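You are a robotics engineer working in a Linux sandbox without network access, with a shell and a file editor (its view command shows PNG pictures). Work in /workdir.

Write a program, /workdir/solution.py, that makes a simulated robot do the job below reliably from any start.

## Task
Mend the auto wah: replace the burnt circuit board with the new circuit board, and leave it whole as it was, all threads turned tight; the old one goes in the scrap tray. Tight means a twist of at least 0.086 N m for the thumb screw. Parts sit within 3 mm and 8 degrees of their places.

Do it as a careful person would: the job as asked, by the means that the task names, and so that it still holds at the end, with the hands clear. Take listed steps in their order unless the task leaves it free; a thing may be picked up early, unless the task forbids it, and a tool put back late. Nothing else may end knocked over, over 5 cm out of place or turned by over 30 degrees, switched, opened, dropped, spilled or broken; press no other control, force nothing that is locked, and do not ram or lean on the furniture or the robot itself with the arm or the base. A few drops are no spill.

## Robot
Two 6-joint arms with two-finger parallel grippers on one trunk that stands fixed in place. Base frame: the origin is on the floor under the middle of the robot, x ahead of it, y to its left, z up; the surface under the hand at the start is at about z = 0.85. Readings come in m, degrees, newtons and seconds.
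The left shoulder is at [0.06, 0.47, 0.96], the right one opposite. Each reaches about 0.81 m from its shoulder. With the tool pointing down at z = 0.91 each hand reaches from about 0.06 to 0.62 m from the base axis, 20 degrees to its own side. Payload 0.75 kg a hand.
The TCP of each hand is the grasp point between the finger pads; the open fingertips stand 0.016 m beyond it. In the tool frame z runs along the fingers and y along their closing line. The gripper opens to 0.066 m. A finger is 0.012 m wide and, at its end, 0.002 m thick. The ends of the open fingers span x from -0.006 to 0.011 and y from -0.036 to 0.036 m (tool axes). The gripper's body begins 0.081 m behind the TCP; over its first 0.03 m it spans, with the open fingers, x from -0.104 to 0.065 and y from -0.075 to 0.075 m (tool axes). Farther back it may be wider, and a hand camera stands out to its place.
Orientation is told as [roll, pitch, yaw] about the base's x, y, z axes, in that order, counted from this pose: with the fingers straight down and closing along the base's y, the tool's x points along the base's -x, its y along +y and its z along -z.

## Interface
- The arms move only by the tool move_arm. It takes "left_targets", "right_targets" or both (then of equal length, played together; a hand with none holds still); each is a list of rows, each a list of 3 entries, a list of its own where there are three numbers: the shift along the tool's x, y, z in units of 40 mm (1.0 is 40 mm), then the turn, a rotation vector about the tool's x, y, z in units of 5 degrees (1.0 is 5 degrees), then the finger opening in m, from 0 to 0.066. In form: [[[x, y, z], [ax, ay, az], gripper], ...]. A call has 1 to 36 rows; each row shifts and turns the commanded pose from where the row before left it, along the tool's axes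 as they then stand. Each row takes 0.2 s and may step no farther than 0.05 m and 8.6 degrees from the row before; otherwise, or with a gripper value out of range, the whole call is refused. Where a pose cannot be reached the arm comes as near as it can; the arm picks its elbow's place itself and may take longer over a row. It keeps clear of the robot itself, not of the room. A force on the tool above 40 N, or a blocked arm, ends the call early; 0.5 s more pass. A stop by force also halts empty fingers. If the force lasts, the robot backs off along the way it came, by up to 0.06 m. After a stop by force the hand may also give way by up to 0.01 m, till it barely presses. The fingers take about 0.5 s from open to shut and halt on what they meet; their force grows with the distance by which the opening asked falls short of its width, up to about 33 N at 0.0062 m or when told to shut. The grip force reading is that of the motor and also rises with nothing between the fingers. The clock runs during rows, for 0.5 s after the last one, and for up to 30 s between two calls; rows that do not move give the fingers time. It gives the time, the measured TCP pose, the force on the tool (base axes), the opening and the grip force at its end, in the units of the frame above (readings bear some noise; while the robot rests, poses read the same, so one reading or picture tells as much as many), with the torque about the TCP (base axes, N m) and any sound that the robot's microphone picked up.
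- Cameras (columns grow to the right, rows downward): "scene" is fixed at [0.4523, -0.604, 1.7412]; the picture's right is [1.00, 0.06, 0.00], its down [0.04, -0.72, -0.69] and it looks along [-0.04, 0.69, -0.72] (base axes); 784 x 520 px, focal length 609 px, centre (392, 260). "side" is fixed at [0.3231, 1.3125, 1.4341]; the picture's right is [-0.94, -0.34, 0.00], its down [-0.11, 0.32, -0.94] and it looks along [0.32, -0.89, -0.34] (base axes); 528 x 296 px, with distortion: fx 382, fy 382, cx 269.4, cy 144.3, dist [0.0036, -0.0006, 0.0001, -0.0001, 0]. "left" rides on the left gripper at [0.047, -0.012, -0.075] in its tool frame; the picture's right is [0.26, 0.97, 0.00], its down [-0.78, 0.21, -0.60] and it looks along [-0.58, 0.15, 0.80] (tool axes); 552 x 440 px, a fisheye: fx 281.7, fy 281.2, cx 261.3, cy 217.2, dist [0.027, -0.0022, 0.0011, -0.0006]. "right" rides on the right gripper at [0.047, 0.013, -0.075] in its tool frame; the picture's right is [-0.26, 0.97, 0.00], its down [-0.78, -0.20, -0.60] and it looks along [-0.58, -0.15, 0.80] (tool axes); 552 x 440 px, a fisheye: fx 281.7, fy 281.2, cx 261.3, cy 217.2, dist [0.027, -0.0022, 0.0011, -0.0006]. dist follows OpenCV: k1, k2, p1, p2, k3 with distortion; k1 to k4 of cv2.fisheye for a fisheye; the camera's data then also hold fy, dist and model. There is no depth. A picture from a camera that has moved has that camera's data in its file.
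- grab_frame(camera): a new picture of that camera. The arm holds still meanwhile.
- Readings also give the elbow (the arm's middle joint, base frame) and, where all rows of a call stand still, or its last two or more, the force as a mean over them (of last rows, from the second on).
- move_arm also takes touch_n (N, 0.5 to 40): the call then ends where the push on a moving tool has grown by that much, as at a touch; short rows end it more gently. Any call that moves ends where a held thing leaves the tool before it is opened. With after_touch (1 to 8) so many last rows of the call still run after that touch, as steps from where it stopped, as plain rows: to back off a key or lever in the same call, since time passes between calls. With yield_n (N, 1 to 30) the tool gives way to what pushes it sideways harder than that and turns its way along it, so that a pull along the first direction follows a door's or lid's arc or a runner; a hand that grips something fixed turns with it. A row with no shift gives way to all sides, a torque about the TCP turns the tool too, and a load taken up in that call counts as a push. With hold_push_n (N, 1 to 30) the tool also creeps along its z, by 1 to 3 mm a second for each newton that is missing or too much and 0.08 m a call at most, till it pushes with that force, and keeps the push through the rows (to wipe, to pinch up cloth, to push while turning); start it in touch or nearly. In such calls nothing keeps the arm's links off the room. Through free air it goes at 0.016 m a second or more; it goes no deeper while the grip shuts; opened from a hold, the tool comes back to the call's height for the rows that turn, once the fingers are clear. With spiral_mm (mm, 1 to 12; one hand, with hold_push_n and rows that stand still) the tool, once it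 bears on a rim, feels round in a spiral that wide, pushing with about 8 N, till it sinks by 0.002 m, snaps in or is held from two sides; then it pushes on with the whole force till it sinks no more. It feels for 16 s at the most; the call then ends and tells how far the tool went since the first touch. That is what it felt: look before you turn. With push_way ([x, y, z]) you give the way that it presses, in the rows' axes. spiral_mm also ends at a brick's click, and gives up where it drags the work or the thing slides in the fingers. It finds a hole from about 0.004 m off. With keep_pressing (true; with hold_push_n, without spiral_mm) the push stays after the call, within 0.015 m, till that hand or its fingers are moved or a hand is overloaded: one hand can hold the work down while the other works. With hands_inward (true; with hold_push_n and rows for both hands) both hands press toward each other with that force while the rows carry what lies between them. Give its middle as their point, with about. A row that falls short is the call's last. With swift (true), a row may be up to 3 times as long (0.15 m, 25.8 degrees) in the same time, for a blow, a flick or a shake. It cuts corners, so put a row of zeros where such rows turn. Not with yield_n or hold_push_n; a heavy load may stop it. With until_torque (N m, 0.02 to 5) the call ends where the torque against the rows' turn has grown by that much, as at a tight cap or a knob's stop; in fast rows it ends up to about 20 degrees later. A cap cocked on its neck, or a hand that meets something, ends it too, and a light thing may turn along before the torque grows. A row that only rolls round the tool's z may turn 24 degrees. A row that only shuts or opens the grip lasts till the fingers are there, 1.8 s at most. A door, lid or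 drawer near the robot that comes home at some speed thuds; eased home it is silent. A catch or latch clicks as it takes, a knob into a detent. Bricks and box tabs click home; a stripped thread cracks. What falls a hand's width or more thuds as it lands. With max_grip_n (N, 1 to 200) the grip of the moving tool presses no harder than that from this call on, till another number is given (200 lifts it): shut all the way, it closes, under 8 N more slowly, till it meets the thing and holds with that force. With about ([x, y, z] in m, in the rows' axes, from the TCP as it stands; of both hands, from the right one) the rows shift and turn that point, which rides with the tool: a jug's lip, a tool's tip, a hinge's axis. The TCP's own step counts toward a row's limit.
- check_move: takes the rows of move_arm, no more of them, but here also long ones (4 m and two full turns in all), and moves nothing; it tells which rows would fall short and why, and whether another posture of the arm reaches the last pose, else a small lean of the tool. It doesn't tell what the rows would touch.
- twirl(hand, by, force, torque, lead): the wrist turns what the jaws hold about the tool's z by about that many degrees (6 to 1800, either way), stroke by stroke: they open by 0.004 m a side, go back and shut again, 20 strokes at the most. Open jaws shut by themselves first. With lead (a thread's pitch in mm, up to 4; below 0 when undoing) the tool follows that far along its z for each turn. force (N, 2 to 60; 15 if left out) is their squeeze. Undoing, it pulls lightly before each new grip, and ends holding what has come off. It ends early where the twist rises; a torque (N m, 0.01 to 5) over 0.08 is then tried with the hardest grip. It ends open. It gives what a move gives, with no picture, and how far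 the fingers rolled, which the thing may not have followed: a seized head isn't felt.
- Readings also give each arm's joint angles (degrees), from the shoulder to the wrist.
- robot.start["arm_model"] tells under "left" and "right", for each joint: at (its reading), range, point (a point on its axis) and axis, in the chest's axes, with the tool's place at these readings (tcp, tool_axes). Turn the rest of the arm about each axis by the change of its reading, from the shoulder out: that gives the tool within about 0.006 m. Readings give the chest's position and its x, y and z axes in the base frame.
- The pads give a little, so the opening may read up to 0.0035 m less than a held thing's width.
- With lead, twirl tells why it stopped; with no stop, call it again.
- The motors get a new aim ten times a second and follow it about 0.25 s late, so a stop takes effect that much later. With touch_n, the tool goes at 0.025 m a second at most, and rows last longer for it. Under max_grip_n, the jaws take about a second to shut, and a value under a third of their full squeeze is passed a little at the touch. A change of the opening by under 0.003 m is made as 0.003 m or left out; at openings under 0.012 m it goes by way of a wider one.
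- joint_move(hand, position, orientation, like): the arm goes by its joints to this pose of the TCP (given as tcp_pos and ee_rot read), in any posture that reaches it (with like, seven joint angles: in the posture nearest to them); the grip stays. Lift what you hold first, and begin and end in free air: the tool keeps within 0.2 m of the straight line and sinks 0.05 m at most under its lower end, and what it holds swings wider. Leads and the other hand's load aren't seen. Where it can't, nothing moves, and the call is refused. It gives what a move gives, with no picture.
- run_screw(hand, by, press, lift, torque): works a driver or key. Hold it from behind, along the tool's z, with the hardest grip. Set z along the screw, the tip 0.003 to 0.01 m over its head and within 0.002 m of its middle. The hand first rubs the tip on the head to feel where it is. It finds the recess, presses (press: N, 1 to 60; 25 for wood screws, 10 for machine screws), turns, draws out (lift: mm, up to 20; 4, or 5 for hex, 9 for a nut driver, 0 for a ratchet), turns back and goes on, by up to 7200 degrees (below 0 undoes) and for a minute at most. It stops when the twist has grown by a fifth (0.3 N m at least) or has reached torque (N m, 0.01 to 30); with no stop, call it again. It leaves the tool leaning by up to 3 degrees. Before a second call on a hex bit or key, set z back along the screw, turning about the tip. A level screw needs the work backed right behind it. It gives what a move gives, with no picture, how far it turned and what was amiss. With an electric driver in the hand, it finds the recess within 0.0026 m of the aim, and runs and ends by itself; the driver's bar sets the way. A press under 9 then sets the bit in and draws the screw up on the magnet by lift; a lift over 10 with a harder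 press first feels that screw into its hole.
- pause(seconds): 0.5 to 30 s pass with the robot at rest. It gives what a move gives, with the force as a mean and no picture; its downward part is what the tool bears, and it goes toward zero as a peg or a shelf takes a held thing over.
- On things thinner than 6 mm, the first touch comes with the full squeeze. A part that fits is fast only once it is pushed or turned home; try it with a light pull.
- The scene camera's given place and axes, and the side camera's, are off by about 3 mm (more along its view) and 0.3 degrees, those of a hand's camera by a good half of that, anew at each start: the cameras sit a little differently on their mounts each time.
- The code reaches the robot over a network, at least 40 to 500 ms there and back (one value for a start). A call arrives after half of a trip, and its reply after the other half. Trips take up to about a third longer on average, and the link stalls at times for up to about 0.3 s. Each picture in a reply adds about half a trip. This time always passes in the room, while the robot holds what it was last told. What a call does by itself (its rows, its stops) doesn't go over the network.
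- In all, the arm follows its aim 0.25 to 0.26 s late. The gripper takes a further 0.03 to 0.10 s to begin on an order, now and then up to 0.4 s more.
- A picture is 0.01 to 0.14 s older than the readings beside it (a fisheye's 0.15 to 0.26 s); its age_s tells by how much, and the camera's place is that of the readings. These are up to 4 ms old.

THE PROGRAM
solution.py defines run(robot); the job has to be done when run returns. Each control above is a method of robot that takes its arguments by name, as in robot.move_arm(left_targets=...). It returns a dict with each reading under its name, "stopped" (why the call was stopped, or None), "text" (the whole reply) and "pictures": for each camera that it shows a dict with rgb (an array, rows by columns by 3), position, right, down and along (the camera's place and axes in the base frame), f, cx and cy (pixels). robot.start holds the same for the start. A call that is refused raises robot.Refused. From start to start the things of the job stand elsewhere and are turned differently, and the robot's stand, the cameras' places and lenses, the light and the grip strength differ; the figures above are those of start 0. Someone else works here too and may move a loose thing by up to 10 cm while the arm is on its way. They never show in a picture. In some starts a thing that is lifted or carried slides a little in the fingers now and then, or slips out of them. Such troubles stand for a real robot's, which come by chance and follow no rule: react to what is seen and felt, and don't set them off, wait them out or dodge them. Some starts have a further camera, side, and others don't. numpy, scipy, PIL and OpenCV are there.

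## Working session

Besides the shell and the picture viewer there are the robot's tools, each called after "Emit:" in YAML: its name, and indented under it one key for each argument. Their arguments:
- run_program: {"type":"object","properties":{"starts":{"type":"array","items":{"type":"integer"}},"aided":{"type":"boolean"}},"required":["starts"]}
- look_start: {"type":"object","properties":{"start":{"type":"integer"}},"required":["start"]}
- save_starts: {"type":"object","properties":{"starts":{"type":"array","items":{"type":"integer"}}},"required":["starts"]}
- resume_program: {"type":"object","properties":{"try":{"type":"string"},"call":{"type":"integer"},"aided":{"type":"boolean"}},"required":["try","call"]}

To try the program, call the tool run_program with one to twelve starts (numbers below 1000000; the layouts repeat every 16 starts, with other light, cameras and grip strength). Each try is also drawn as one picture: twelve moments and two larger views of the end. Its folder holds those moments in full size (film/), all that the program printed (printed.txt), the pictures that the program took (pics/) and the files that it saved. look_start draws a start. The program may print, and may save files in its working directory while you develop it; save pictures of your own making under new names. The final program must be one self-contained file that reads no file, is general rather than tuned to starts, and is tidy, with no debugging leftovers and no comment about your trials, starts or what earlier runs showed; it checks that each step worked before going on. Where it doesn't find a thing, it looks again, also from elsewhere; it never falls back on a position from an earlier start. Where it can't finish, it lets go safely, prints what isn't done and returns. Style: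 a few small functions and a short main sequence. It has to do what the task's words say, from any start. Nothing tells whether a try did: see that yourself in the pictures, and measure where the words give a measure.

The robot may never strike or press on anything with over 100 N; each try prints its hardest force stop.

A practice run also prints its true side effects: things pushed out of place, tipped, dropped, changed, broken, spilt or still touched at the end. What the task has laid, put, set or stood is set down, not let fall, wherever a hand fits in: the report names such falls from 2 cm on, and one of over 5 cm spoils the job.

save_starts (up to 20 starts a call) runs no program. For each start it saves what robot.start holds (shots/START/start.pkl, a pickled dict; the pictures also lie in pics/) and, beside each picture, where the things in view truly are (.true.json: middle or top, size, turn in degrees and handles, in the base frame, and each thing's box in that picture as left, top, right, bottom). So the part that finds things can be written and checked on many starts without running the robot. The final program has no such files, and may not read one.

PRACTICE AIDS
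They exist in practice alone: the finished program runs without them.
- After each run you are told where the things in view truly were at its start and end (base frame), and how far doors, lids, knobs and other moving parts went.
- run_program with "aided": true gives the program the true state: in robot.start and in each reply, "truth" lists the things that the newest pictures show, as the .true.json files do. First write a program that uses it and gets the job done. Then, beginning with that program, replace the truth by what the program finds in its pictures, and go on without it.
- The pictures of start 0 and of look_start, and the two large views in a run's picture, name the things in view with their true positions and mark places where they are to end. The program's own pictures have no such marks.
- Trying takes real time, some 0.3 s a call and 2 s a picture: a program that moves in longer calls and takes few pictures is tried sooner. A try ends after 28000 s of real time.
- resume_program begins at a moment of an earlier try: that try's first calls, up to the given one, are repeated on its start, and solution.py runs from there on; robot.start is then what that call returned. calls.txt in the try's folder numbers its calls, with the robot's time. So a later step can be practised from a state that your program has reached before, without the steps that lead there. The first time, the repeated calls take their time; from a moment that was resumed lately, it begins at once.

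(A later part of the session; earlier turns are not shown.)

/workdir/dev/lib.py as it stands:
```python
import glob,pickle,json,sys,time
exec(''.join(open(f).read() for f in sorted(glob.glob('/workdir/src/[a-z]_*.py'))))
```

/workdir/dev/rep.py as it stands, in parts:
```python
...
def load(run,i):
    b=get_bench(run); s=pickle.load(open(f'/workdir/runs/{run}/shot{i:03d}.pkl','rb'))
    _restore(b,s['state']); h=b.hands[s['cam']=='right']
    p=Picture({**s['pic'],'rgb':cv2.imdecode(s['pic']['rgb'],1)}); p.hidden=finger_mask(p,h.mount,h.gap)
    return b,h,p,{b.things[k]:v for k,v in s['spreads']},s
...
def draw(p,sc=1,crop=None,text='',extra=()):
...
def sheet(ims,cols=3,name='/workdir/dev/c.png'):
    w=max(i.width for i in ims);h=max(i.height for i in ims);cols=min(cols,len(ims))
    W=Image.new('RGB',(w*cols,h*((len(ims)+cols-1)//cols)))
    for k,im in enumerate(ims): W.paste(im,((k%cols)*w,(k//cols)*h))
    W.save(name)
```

```bash
cd /workdir; awk '/STEP put the battery back/{p=1} /STEP put the back plate/{p=0} p' runs/026_start21/log.txt | cut -c1-280 | head -60; echo ......; awk '/STEP put the battery back/{p=1} /STEP put the back plate/{p=0} p' runs/026_start21/log.txt | cut -c1-280 | awk '/TROUBLE/{p=1} p' | grep -v "miss" | head -60
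```

```text
=== STEP put the battery back #673 t=785
   PLAN battery left yaw 0 lean 12 to new board [ 0.     -0.016   0.0016] 0 cost 1.60
   miss [-0.1 -0.6 -0.9 -0.1  0.  -0.1] bias [ 0.8  3.5  8.7  0.2 -0.2 -0.1] 
   miss [ 0.3  0.4 -0.8  0.   0.   0. ] bias [ 0.9  3.6  8.4  0.2 -0.2 -0.1] 
   LOOK 91 #679 left [ 0.4 -0.5  0.5 -0.7  0.1  3. ] board 0.85 [0.0, -0.2, -24.0] [0.0, 0.0, 0.3] | case 0.95 [411.6, 19.1, 908.0] [0.0, 0.0, 0.1]
   miss [-1.5 -0.2 -3.8  0.3  0.2 -0.1] bias [ 1.  -0.3 -3.   0.9  0.3  0. ] 
   LOOK 92 #682 left [ 0.9 -0.6  0.4 -0.7  0.2  3.1] board 0.83 [0.0, -0.2, -24.0] [0.0, 0.0, 0.4] | case 0.92 [411.6, 19.1, 908.0] [0.0, 0.0, 0.1]
   miss [-0.2  0.1  5.8 -0.2 -0.1 -0. ] bias [ 1.  -0.2  1.2  0.8  0.3  0. ] 
   miss [-0.4 -0.6 -6.6  0.2  0.4 -0.1] bias [ 0.9 -0.5 -3.3  0.9  0.5 -0. ] 
   LOOK 93 #687 left [ 1.3 -0.6  1.9 -0.7  0.1  3. ] battery 1.00 [518.2, 163.4, 850.0] [0.0, 0.0, -3.2]
   miss [ 1.   0.8  0.2  0.1 -0.3  0.2] bias [ 1.2 -0.2 -3.2  0.9  0.4  0.1] 
   miss [ 0.1  0.1 -1.1  0.2  0.3 -0.2] bias [ 1.3 -0.2 -3.6  1.   0.5 -0. ] 
   LOOK 94 #691 left [ 1.3 -0.4  1.9 -0.7  0.1  3.1] battery 1.00 [518.2, 163.4, 850.0] [0.0, 0.0, -3.2]
   glide 0.2,-0.2,-10.6/0.0 0.5,-0.4,-7.4/-0.2 0.1,0.0,-4.4/-0.5 -0.5,0.9,-2.4/0.5 0.5,0.3,0.7/-0.2 rot [0.1 0.3 0.2]
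   LOOK 95 #697 left [ 1.4 -0.4  2.2 -0.7  0.1  3. ] battery 0.77 [518.2, 163.4, 850.0] [0.0, 0.0, -3.2]
   glide! 0.4,0.2,-11.3/0.0 0.0,0.3,-9.0/0.6 -0.4,0.7,-6.7/1.3 0.2,0.3,-3.5/1.1 0.4,0.2,-0.5/1.1 rot [ 0.3  0.2 -0. ]
#702 gripped left t=818.9 tool [0.5163 0.1635 0.8719] [0.6, -12.3, -6.3] F [-3.3, 2.7, 3.4] T [-0.15, -0.05, -0.05] gap 0.0252 33.1 
   miss [-0.7  1.5  0.3  0.   0.1  0.1] bias [ 1.   0.5 -3.5  1.   0.5  0. ] 
   miss [ 0.9 -0.2  3.7 -0.2 -0.5  0.1] bias [ 1.3  0.4 -1.4  0.9  0.3  0. ] 
   miss [-0.2  0.3  1.9  0.   0.   0. ] bias [ 1.2  0.5 -0.7  0.9  0.3  0. ] 
   SHOT 96 #708 left
   load battery 0.83 [-2.9, -0.1, -21.2] [0.0, 11.9, -0.7] [0.83]
   miss [ 0.4  0.  -2.4 -0.1  0.4  0.1] bias [ 1.4  0.5 -1.7  0.9  0.5  0. ] 
   load battery 0.70 [-0.6, -0.2, -24.5] [-0.8, -6.3, -0.6] [0.67, 0.67, 0.58, 0.67, 0.58, 0.7, 0.5, 0.63]
   LOOK 97 #711 left [ 1.  -0.5  0.2 -0.7  0.3  3.1] board 0.83 [-0.1, -0.1, -24.0] [0.0, 0.0, 0.4] | case 0.88 [411.6, 19.1, 908.0] [0.0, 0.0, 0.1]
   miss [-5.2 -4.  -3.8  0.6  0.9 -0.5] bias [-1.6 -2.5 -3.9  0.9  0.8 -0.2] 
   miss [ 2.9  3.7 -1.5  0.3 -0.2  0.4] bias [ 0.1  0.1 -4.4  1.   0.7 -0.1] 
   miss [-0.2 -1.1  5.  -0.5 -0.4 -0.1] bias [-0.  -0.3 -1.1  0.7  0.6 -0.1] 
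   load battery 0.89 [-0.4, -0.4, -24.1] [-0.8, -6.9, -0.7] [0.89]
   LOOK 98 #716 left [ 0.8 -0.3  1.  -0.5  0.5  3.1] board 0.84 [-0.2, -0.1, -24.0] [0.0, 0.0, 0.4] | case 0.94 [411.6, 19.1, 908.0] [0.0, 0.0, 0.1]
   glide -0.5,-1.6,-7.4/0.0 -1.0,-1.0,-4.1/-0.6 -0.4,-1.4,-0.9/-0.8 -1.0,-0.5,-6.5/5.4 0.4,0.3,-2.5/4.4 0.2,0.2,1.4/3.0 rot [ 6.1  5.4 -0.1]
   load battery 0.81 [-0.4, -0.5, -24.0] [-0.7, -7.0, -0.8] [0.81]
   LOOK 99 #723 left [ 1.  -0.2  0.9 -0.3  0.6  3.1] board 0.86 [-0.1, -0.0, -24.0] [0.0, 0.0, 0.5] | case 0.94 [411.6, 19.1, 908.0] [0.0, 0.0, 0.1]
   glide 0.3,0.2,-7.7/0.0 0.4,0.1,-4.4/-0.3 0.0,0.2,-1.3/-0.6 0.1,0.3,0.7/-1.3 rot [5.9 5.3 0.3]
   glide! 0.1,0.3,-4.8/0.0 0.2,0.1,-2.3/-0.3 0.3,0.0,0.4/-0.8 rot [5.8 5.2 0.4]
   glide! 0.0,0.0,-20.0/0.0 -0.3,0.3,-19.9/2.6 -0.4,0.3,-19.9/5.3 -0.7,0.7,-19.9/8.0 rot [ 0.6  0.5 -0.1]
   load battery 0.85 [-0.7, -0.3, -24.0] [-0.7, -6.2, -1.2] [0.85]
   LOOK 100 #733 left [ 0.9 -0.5  0.8 -0.2  0.6  3.1] board 0.83 [-0.1, -0.1, -24.0] [0.0, 0.0, 0.4] | case 1.00 [411.6, 19.1, 908.0] [0.0, 0.0, 0.1]
   DOWN at [ 0.1 -0.8  2.3 -6.3 -4.9 -0.6] False
   CAUGHT battery [0. 0.] [ 0.1 -0.8  2.3 -6.3 -4.9 -0.6]
   TRUE blue battery [0.41, 0.004, 0.9] -89.0 14 [0.885, 0.915]
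   TRUE wah pedal case [0.41, 0.02, 0.883] -90.0 0 [0.858, 0.908]
   miss [ 1.2  0.1 -3.   0.4  0.   0.3] bias [ 0.5 -0.3 -2.6  0.9  0.6  0. ] 
   miss [-0.1  0.3  1.9 -0.4 -0.2 -0.1] bias [ 0.4 -0.1 -1.8  0.8  0.5 -0. ] 
   miss [ 0.6 -0.1  0.5 -0.2 -0.1 -0.2] bias [ 0.6 -0.2 -1.7  0.7  0.4 -0.1] 
   load battery 0.89 [-0.5, -0.4, -24.0] [-0.7, -7.0, -0.8] [0.89]
   LOOK 101 #739 left [ 1.  -0.3  0.9 -0.1  0.6  3. ] board 0.85 [-0.1, -0.0, -24.0] [0.0, 0.0, 0.4] | case 0.91 [411.6, 19.1, 908.0] [0.0, 0.0, 0.1]
   glide 0.1,-0.1,-10.7/0.0 -0.0,0.2,-8.9/1.2 -0.9,1.2,-6.7/2.0 0.3,-0.4,5.7/-7.4 rot [ 5.3  5.  -0.3]
   load battery 0.81 [-0.4, -0.4, -24.0] [-0.8, -7.0, -0.9] [0.81]
   LOOK 102 #744 left [ 1.  -0.6  0.9 -0.1  0.6  3. ] board 0.86 [-0.2, -0.0, -24.0] [0.0, 0.0, 0.5] | case 0.96 [411.6, 19.1, 908.0] [0.0, 0.0, 0.1]
   glide 0.2,-0.2,-3.2/0.0 0.6,-0.4,2.0/-2.2 rot [ 5.3  4.8 -0.1]
   glide! 0.6,-0.4,-3.5/0.0 -0.2,-0.2,-3.4/1.8 -0.6,0.1,-3.4/4.0 -0.5,-0.3,0.6/2.2 rot [ 5.6  5.  -0.2]
   glide! 0.0,0.0,-20.0/0.0 -0.1,0.2,-20.1/2.8 -0.4,0.4,-20.0/5.4 -0.3,0.4,-20.0/8.1 rot [ 0.5  0.4 -0.1]
   load battery 0.89 [-0.6, -0.3, -23.9] [-0.7, -6.4, -1.1] [0.89]
   LOOK 103 #753 left [ 0.7 -0.7  0.8 -0.1  0.5  3.1] board 0.85 [-0.0, 0.2, -24.0] [0.0, 0.0, 0.4] | case 0.99 [411.6, 19.1, 908.0] [0.0, 0.0, 0.1]
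   DOWN at [ 0.2 -0.3  2.4 -6.  -4.9  0.1] False
   CAUGHT battery [0. 0.] [ 0.2 -0.3  2.4 -6.  -4.9  0.1]
   TRUE blue battery [0.411, 0.005, 0.9] -89.0 14 [0.885, 0.915]
   TRUE wah pedal case [0.41, 0.02, 0.883] -90.0 0 [0.858, 0.908]
   miss [ 0.7  0.   2.  -0.  -0.  -0.1] bias [ 0.8 -0.2 -0.9  0.7  0.4 -0.1] 
......
!!! TROUBLE the battery doesn't go home #960 t=1037
   TRUE new circuit board [0.41, 0.021, 0.893] -90.0 0 [0.884, 0.902]
   TRUE blue battery [0.409, 0.005, 0.899] -89.0 14 [0.885, 0.914]
   TRUE back plate [0.413, 0.192, 0.857] -92.0 0 [0.85, 0.864]
   TRUE thumb screw [0.335, 0.042, 0.865] 21.0 0 [0.854, 0.876]
   TRUE thumb screw [0.335, -0.002, 0.865] -5.0 0 [0.854, 0.876]
   TRUE burnt circuit board [0.506, -0.188, 0.863] -82.0 0 [0.854, 0.872]
   TRUE wah pedal case [0.41, 0.02, 0.883] -90.0 0 [0.858, 0.908]
   TRUE scrap tray [0.506, -0.189, 0.864] -81.0 0 [0.85, 0.878]
   SHOT 133 #967 left
   load battery 0.89 [-0.4, -0.4, -24.3] [-0.6, -6.8, -0.9] [0.89]
   glide 1.1,0.8,-10.9/0.0 0.7,0.7,-10.1/2.0 0.6,1.0,-5.4/0.1 -1.3,0.3,-4.5/2.2 -1.0,0.2,-1.7/2.4 -0.0,-0.7,1.6/0.8 rot [ 0.3 -1.1 -0.1]
   glide! 0.0,0.0,-20.0/0.0 0.6,-0.5,-16.6/-0.7 0.4,-0.4,-16.4/1.4 0.3,-0.1,-15.7/3.1 -0.8,0.7,-15.5/5.5 rot [ 0.1  0.2 -0. ]
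   DOWN at [ 0.8 -0.1  1.9 -0.4  0.9  0.1]
   LOOK 134 #983 left [ 0.6 -1.   2.3 -0.1  0.5  2.9] battery 1.00 [517.5, 209.6, 850.0] [0.0, 0.0, 1.5]
   TRUE blue battery [0.517, 0.21, 0.858] -88.0 0 [0.85, 0.867]
   TRUE wah pedal case [0.41, 0.02, 0.883] -90.0 0 [0.858, 0.908]
   PLAN battery left yaw 0 lean 12 to new board [ 0.     -0.016   0.0016] 0 cost 1.34
   LOOK 135 #989 left [ 0.4 -1.4  0.6 -0.6  0.2  2.9] board 0.84 [0.1, 0.4, -24.0] [0.0, 0.0, -0.2] | case 0.96 [411.6, 19.1, 908.0] [0.0, 0.0, 0.1]
   LOOK 136 #992 left [ 0.7 -1.4  0.5 -0.6  0.2  2.9] board 0.83 [0.1, 0.4, -24.0] [0.0, 0.0, -0.3] | case 0.92 [411.6, 19.1, 908.0] [0.0, 0.0, 0.1]
   LOOK 137 #997 left [ 0.9 -1.3  1.6 -0.6  0.   3. ] battery 1.00 [518.1, 209.5, 850.0] [0.0, 0.0, 1.5]
   LOOK 138 #1001 left [ 1.  -1.1  2.  -0.6  0.   3. ] battery 1.00 [518.1, 209.5, 850.0] [0.0, 0.0, 1.5]
   glide 0.0,0.5,-10.7/0.0 0.2,0.7,-8.0/0.3 0.2,0.9,-5.5/0.8 0.5,0.7,-2.2/0.5 0.3,0.7,0.4/0.1 rot [ 0.3 -0.2  0.3]
   LOOK 139 #1007 left [ 0.9 -1.2  2.  -0.6  0.1  2.9] battery 0.75 [518.1, 209.5, 850.0] [0.0, 0.0, 1.5]
   glide! 0.5,0.6,-11.2/0.0 -0.3,0.3,-8.2/-0.0 -0.2,0.4,-5.5/0.3 -0.0,-0.6,-3.0/0.8 -0.4,-0.4,-0.0/0.6 rot [ 0.3 -0.3  0. ]
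#1012 gripped left t=1089.8 tool [0.5176 0.21   0.8716] [0.2, -11.9, -1.5] F [4.6, -3.6, 7.1] T [0.24, 0.35, 0.03] gap 0.0252 33.3 
   SHOT 140 #1018 left
   load battery 0.88 [-3.8, -0.1, -20.7] [0.2, 11.8, -0.5] [0.88]
   load battery 0.68 [-3.8, 0.1, -20.6] [0.3, 11.8, -0.2] [0.68, 0.68, 0.52, 0.63, 0.53, 0.7, 0.43, 0.67]
   LOOK 141 #1021 left [ 0.9 -1.1  0.4 -0.6  0.3  3. ] board 0.85 [0.1, 0.5, -24.0] [0.0, 0.0, -0.4] | case 0.88 [411.6, 19.1, 908.0] [0.0, 0.0, 0.1]
   glide -0.4,-0.7,-11.7/0.0 -0.1,-0.5,-11.9/3.0 -0.1,-0.4,-12.1/6.0 -1.0,0.7,-12.5/9.3 -0.9,0.4,-7.4/7.2 -0.2,-0.0,-2.7/5.5 -0.2,0.5,-1.2/6.7 0.5,-0.7,3.2/3.5 rot [-0.1 -0.2  0. ]
   load battery 1.00 [-3.5, 0.1, -20.4] [0.5, 11.0, -0.2] [1.0]
   LOOK 142 #1030 left [ 0.7 -1.4  0.6 -0.7  0.2  3. ] board 0.82 [0.1, 0.5, -24.0] [0.0, 0.0, -0.3] | case 0.94 [411.6, 19.1, 908.0] [0.0, 0.0, 0.1]
   glide 0.5,-0.4,-6.4/0.0 0.3,0.3,-4.7/1.0 0.1,0.8,-4.0/3.3 0.3,0.5,-0.5/2.8 rot [0.1 0.9 0.1]
   glide! 0.3,0.5,-6.0/0.0 0.3,0.6,-3.9/0.1 1.2,-0.0,0.0/-1.6 rot [-0.   0.8  0.2]
   glide! 0.0,0.0,-20.0/0.0 -0.4,0.2,-19.0/1.7 -0.1,0.1,-16.8/2.2 -0.2,0.2,-16.9/5.0 -0.5,0.6,-17.0/7.8 rot [0.6 0.5 0.1]
   load battery 1.00 [-3.4, 0.0, -20.7] [0.1, 11.0, -0.5] [1.0]
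   LOOK 143 #1041 left [ 0.9 -1.   0.6 -0.7  0.2  2.9] board 0.84 [-0.0, 0.4, -24.0] [0.0, 0.0, -0.4] | case 1.00 [411.6, 19.1, 908.0] [0.0, 0.0, 0.1]
   DOWN at [-0.2 -0.2 -0.3 -0.9 -1.3 -0.6] True
   LOOK 144 #1046 left [ 0.5 -1.2  0.6 -0.7  0.2  2.9] battery 1.00 [-0.3, -16.0, 1.8] [-0.6, -0.9, -0.0] | board 0.76 [0.1, 0.4, -24.0] [0.0, 0.0, -0.3] | case 0.96 [411.6, 19.1, 908.0] [0.0, 0.0, 0.1]
   TRUE blue battery [0.409, 0.005, 0.894] -90.0 0 [0.886, 0.903]
   TRUE wah pedal case [0.41, 0.02, 0.883] -90.0 0 [0.858, 0.908]
```

```bash
cd /workdir; cat dev/multi.py; cat dev/rep.py; python3 dev/multi.py 1.6 3 - 026_start21:96 026_start21:97 026_start21:98 026_start21:140 026_start21:141 026_start21:142
```

```text
# multi.py scale cols crop run:idx ...
import sys,subprocess
from PIL import Image
ims=[]
for a in sys.argv[4:]:
    r,i,*x=a.split(':')
    subprocess.run(['python3','/workdir/dev/show.py',r,i,sys.argv[1],'1',sys.argv[3],*x]);ims.append(Image.open('/workdir/dev/c.png').copy())
w=max(i.width for i in ims);h=max(i.height for i in ims);cols=min(int(sys.argv[2]),len(ims))
W=Image.new('RGB',(w*cols,h*((len(ims)+cols-1)//cols)))
for k,im in enumerate(ims): W.paste(im,((k%cols)*w,(k//cols)*h))
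W.save('/workdir/dev/c.png')
exec(open('/workdir/dev/lib.py').read())
DBG['quiet']=True
from PIL import Image, ImageDraw
class FakeRobot:
    def __init__(s,run): s.start=pickle.load(open(f'/workdir/runs/{run}/start.pkl','rb'))
_B={}
def get_bench(run):
    if run not in _B: _B[run]=FakeRobot(run)
    r=_B[run]
    if not hasattr(r,'hands'): r.hands=Bench(r).hands
    global Hand
    H=Hand; it=iter(r.hands); Hand=lambda *a: next(it)
    try: b=Bench(r)
    finally: Hand=H
    return b
def load(run,i):
    b=get_bench(run); s=pickle.load(open(f'/workdir/runs/{run}/shot{i:03d}.pkl','rb'))
    _restore(b,s['state']); h=b.hands[s['cam']=='right']
    p=Picture({**s['pic'],'rgb':cv2.imdecode(s['pic']['rgb'],1)}); p.hidden=finger_mask(p,h.mount,h.gap)
    return b,h,p,{b.things[k]:v for k,v in s['spreads']},s
def nshots(run): return len(glob.glob(f'/workdir/runs/{run}/shot*.pkl'))
def draw(p,sc=1,crop=None,text='',extra=()):
    im=Image.fromarray(p.data['rgb'])
    if crop: im=im.crop(crop)
    im=im.resize((int(im.width*sc),int(im.height*sc)),Image.BICUBIC);D=ImageDraw.Draw(im)
    o0=np.array(crop[:2] if crop else (0,0))
    for uv,ok,c in getattr(p,'fit',[]):
        for q,o,k in zip((uv+.5-o0)*sc,ok,c): D.ellipse([q[0]-1,q[1]-1,q[0]+1,q[1]+1],fill=(0,255,0) if o and k else (255,0,0) if o else (255,0,255))
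    for q in extra:
        q=(q+.5-o0)*sc; D.ellipse([q[0]-1,q[1]-1,q[0]+1,q[1]+1],fill=(0,255,255))
    D.text((3,3),text,fill=(255,0,255)); return im
def sheet(ims,cols=3,name='/workdir/dev/c.png'):
    w=max(i.width for i in ims);h=max(i.height for i in ims);cols=min(cols,len(ims))
    W=Image.new('RGB',(w*cols,h*((len(ims)+cols-1)//cols)))
    for k,im in enumerate(ims): W.paste(im,((k%cols)*w,(k//cols)*h))
    W.save(name)
```

View /workdir/dev/c.png

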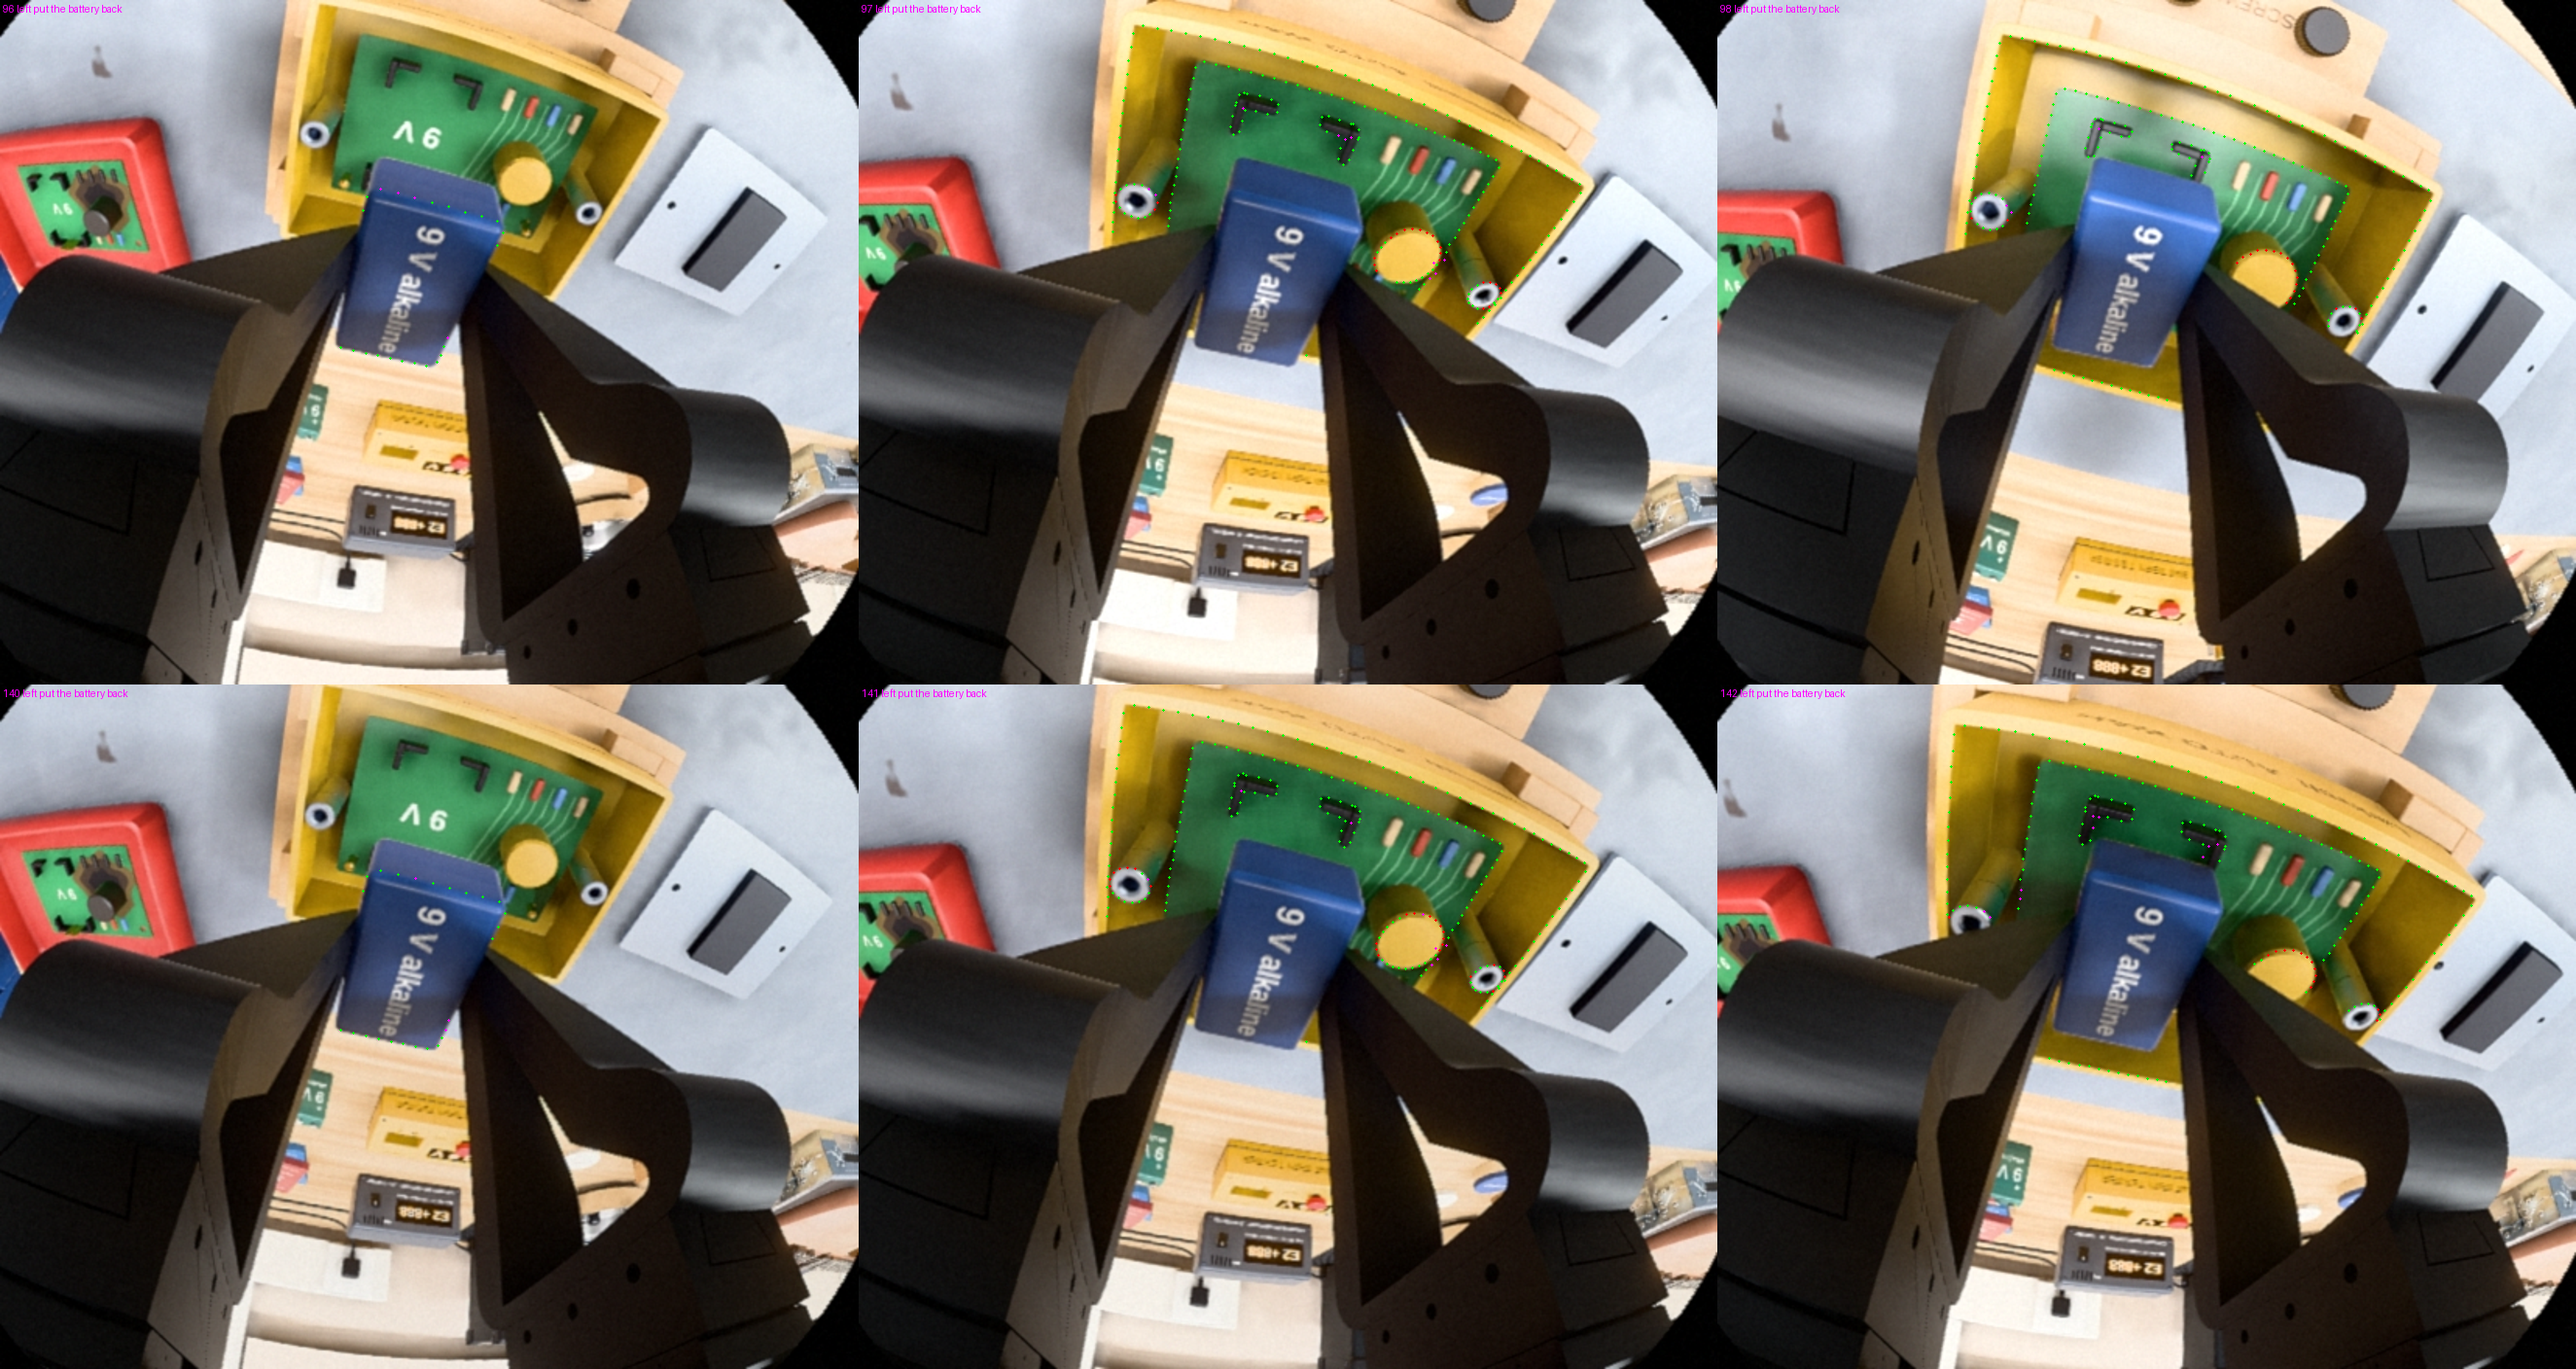

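```bash
cd /workdir; awk '/STEP put the battery back/{p=1} /STEP put the back plate/{p=0} p' runs/026_start26/log.txt | cut -c1-250 | grep -v "miss" | head -42; grep -h -A12 '"blue battery"' shots/3/*.true.json shots/3/pics/*.true.json 2>/dev/null | head -30; cat dev/t_bat2.py; cat dev/lib.py
```

```text
=== STEP put the battery back #542 t=756
   PLAN battery left yaw 0 lean 12 to new board [ 0.     -0.016   0.0016] 0 cost 1.68
   LOOK 73 #548 left [ 0.4  0.4  1.1 -1.5  2.5 -1.4] board 0.89 [-0.1, -0.1, -24.0] [0.0, 0.0, 0.2] | case 0.97 [411.5, 19.0, 908.0] [0.0, 0.0, -0.0]
   LOOK 74 #551 left [ 0.4  0.   0.9 -1.5  2.5 -1.2] board 0.85 [-0.2, -0.1, -24.0] [0.0, 0.0, 0.1] | case 0.98 [411.5, 19.0, 908.0] [0.0, 0.0, -0.0]
   LOOK 75 #556 left [ 0.5  0.1  1.7 -1.6  2.3 -1.1] battery 1.00 [517.7, 162.4, 850.0] [0.0, 0.0, 1.2]
   LOOK 76 #561 left [ 0.6  0.8  1.7 -1.7  2.2 -0.7] battery 0.98 [517.7, 162.4, 850.0] [0.0, 0.0, 1.2]
   glide 0.0,0.1,-8.6/0.0 -1.2,0.7,-9.2/3.6 0.5,0.1,-4.4/1.8 0.1,0.4,-3.9/4.1 -0.5,1.0,-3.4/6.6 -0.3,0.8,-2.2/8.4 0.5,0.2,0.7/7.7 rot [1.  0.3 0.3]
   LOOK 77 #569 left [ 0.1  1.   1.8 -1.7  2.2 -0.7] battery 0.73 [517.7, 162.4, 850.0] [0.0, 0.0, 1.2]
   glide! 1.0,-0.2,-11.3/0.0 0.1,0.3,-11.2/2.4 0.2,0.1,-9.8/4.0 -0.0,0.3,-8.5/5.7 -0.5,1.1,-8.4/8.6 0.4,0.2,-5.7/8.9 -0.1,0.0,-2.8/9.0 -0.5,-0.5,0.3/8.7 rot [ 1.6  0.7 -0. ]
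#577 gripped left t=802.7 tool [0.5164 0.1636 0.8706] [0.0, -15.0, 2.2] F [-1.4, 0.7, 4.8] T [-0.1, 0.17, -0.03] gap 0.0251 32.9 
   SHOT 78 #583 left
   load battery 0.79 [-3.8, 0.1, -19.7] [1.7, 12.3, -0.2] [0.79]
   load battery 0.77 [-0.3, 0.2, -12.9] [1.9, -18.0, -1.0] [0.58, 0.58, 0.6, 0.65, 0.57, 0.67, 0.35, 0.77]
   LOOK 79 #587 left [ 0.6  0.2  0.9 -1.5  2.6 -1.1] board 0.85 [-0.2, 0.0, -24.0] [0.0, 0.0, 0.2] | case 0.90 [411.5, 19.0, 908.0] [0.0, 0.0, -0.0]
   load battery 0.75 [-4.5, -0.7, -16.8] [0.7, -19.5, -2.7] [0.5, 0.75]
   LOOK 80 #591 left [ 1.9 -1.5  4.6 -1.7  2.3 -1.3] board 0.90 [-0.3, 0.1, -24.0] [0.0, 0.0, 0.2] | case 1.00 [411.5, 19.0, 908.0] [0.0, 0.0, -0.0]
   load battery 0.81 [-5.4, -1.2, -18.4] [-1.5, 0.8, -2.2] [0.46, 0.46, 0.54, 0.52, 0.81]
   LOOK 81 #594 left [ 1.7 -1.1  4.5 -1.9  2.3 -1.4] board 0.90 [-0.3, 0.1, -24.0] [0.0, 0.0, 0.3] | case 0.99 [411.5, 19.0, 908.0] [0.0, 0.0, -0.0]
   glide 2.3,-0.4,-6.4/0.0 0.9,0.4,-8.6/4.8 0.8,0.6,-9.1/8.2 -0.7,0.4,-7.9/10.0 -0.6,-1.3,-1.0/6.0 -0.5,-1.5,-0.8/6.6 rot [ 12.8 -12.4  -0.5]
   load battery 0.81 [-5.4, -1.2, -18.4] [-1.6, 0.7, -2.1] [0.81]
   LOOK 82 #601 left [ 1.7 -1.4  4.7 -2.   2.2 -1.4] board 0.78 [-0.3, -0.0, -24.0] [0.0, 0.0, 0.3] | case 0.97 [411.5, 19.0, 908.0] [0.0, 0.0, -0.0]
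   glide -0.3,-1.2,-10.0/0.0 -1.0,-0.7,-10.1/2.8 -1.1,-0.0,-9.8/5.5 -0.7,1.0,-6.5/5.2 -0.8,0.9,-6.3/8.0 -0.8,0.8,-6.2/10.9 -0.6,0.8,-5.6/13.3 -0.7,0.9,-5.0/15.7 -0.4,0.8,-4.5/18.2 rot [ 15.2 -10.8   0.3]
   glide! -0.4,0.8,-10.0/0.0 0.2,0.6,-9.6/1.7 0.3,0.6,-9.5/3.8 0.6,0.8,-8.1/4.6 rot [ 15.6 -10.4   0.2]
   CAUGHT battery [0. 0.] [ -0.6  -0.8  11.1 -15.6  10.4  -0.2]
   TRUE blue battery [0.414, 0.008, 0.905] -87.0 22 [0.888, 0.923]
   TRUE wah pedal case [0.41, 0.02, 0.883] -90.0 0 [0.858, 0.908]
   load battery 0.81 [-5.3, -1.1, -16.7] [-1.6, -1.3, -2.6] [0.81]
   LOOK 83 #620 left [ 1.1 -0.5  2.  -1.9  2.5 -1.3] board 0.89 [-0.1, 0.4, -24.0] [0.0, 0.0, 0.1] | case 0.96 [411.5, 19.0, 908.0] [0.0, 0.0, -0.0]
   load battery 0.88 [-5.9, -1.6, -15.7] [-2.9, -0.6, -2.8] [0.77, 0.88]
   LOOK 84 #623 left [ 1.1 -0.4  2.5 -2.   2.5 -1.4] board 0.87 [-0.1, 0.4, -24.0] [0.0, 0.0, 0.1] | case 0.94 [411.5, 19.0, 908.0] [0.0, 0.0, -0.0]
   glide -0.4,-0.5,-11.0/0.0 -0.6,-0.1,-10.7/2.6 -0.7,-0.3,-5.4/0.3 -0.9,-0.0,-4.6/2.5 0.1,-0.3,-0.2/1.1 rot [ 5.6  1.9 -0.2]
   load battery 0.81 [-5.9, -1.7, -15.6] [-3.0, -0.5, -3.0] [0.81]
   LOOK 85 #629 left [ 1.3 -0.7  2.7 -2.   2.4 -1.2] board 0.90 [-0.1, 0.4, -24.0] [0.0, 0.0, 0.1] | case 0.96 [411.5, 19.0, 908.0] [0.0, 0.0, -0.0]
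   glide 0.1,0.2,-9.6/0.0 0.3,-0.4,-6.8/0.2 0.5,-0.2,-3.8/-0.0 0.1,0.4,-3.3/2.3 0.2,1.1,-3.3/5.3 0.1,1.2,-3.4/8.3 0.0,1.1,-3.4/11.3 0.1,1.1,-3.3/14.2 -0.0,0.9,-3.3/17.2 0.1,0.7,-3.2/20.1 rot [ 7.7  3.2 -0. ]
   glide! 0.1,0.7,-8.7/0.0 -0.0,0.7,-8.6/2.2 0.1,0.5,-8.2/4.0 0.3,0.6,-7.4/5.4 rot [8.2 3.6 0.2]
   CAUGHT battery [0. 0.] [-0.3 -0.6 10.4 -8.2 -3.6 -0.2]
   TRUE blue battery [0.412, 0.008, 0.902] -87.0 5 [0.892, 0.912]
   TRUE wah pedal case [0.41, 0.021, 0.883] -90.0 0 [0.858, 0.908]
   load battery 0.88 [-5.5, -1.7, -15.4] [-3.1, -1.7, -2.3] [0.88]
   LOOK 86 #647 left [ 1.4 -0.7  2.1 -2.   2.5 -1.2] board 0.87 [-0.1, 0.4, -24.0] [0.0, 0.0, 0.1] | case 0.93 [411.5, 19.0, 908.0] [0.0, 0.0, -0.0]
   glide 2.1,-1.8,-3.6/0.0 1.0,-0.9,-1.5/0.4 0.4,0.1,0.5/-0.6 rot [ 3.7  4.2 -0. ]
   load battery 0.88 [-5.5, -1.7, -15.5] [-3.1, -1.9, -2.3] [0.88]
exec(open('/workdir/dev/rep.py').read())
def mk():
    body = box(-24, 20, -12.9, 12.9, 0, 17)
    grip = Grip(25.4, 35, {(0, 0, 5): 0}, {0: 0, 180: 0.5})
    parts=[("blue", box(-24.4,20.1,-12.9,12.9,17,17))]
    return Thing("battery", parts, [body], (56, 56), 0, grip)
make_battery=mk
ims=[]
for run,i in [('017_start1',63),('017_start1',64),('017_start1',72),('017_start3',52),('017_start3',53),('017_start9',31)]:
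    b,h,p,sp,s=load(run,i)
    on=b.battery.on
    sp[b.battery]=UNSURE if on is not None else LYING
    if isinstance(on,Hand): b.battery.frame=inv(b.battery.grip.tools[0])
    poses=track(p,h,h.mount,{h:spread(1.5,1.5,.25,.5),**sp},b.known(),14)
    ims.append(draw(p,2.4,(180,50,350,250),f'{run} {i}'))
    T=inv(h.world(poses)@h.mount)@b.battery.world(poses)
    t=np.arange(-5,5,.5)
    c=p.sample(p.pixels(carry(T,np.array([[(-24.4-u,y,17) for u in t] for y in np.arange(-6,6.1,1)])*MM))).mean(0)
    print(run,i); print(c.T.round().astype(int))
sheet(ims,3)
import glob,pickle,json,sys,time
exec(''.join(open(f).read() for f in sorted(glob.glob('/workdir/src/[a-z]_*.py'))))
```

```bash
cd /workdir; cat > dev/t_bat3.py <<'EOF'
exec(open('/workdir/dev/rep.py').read())
import re
held=[];other=[]
for d in sorted(glob.glob('/workdir/runs/02[2456]_*')):
    run=d.split('/')[-1]
    for f in sorted(glob.glob(d+'/shot*.pkl')):
        s=pickle.load(open(f,'rb')); i=int(f[-7:-4])
        on=s['state']['things'][3][0]
        if on in (9,10): held.append((run,i))
        elif any(k==3 for k,_ in s['spreads']): other.append((run,i))
pickle.dump((held,other),open('/workdir/dev/batlist.pkl','wb'))
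print(len(held),len(other))
ims=[];last=None
for run,i in held:
    if run==last: continue
    last=run
    k=[j for r,j in held if r==run]
    b,h,p,sp,s=load(run,k[min(3,len(k)-1)])
    c=(180,70,360,270) if s['cam']=='left' else (165,70,345,270)
    ims.append(draw(p,1.8,c,f'{run} {s["cam"]}'))
sheet(ims[:24],8)
EOF
python3 dev/t_bat3.py
```

```text
166 147
```

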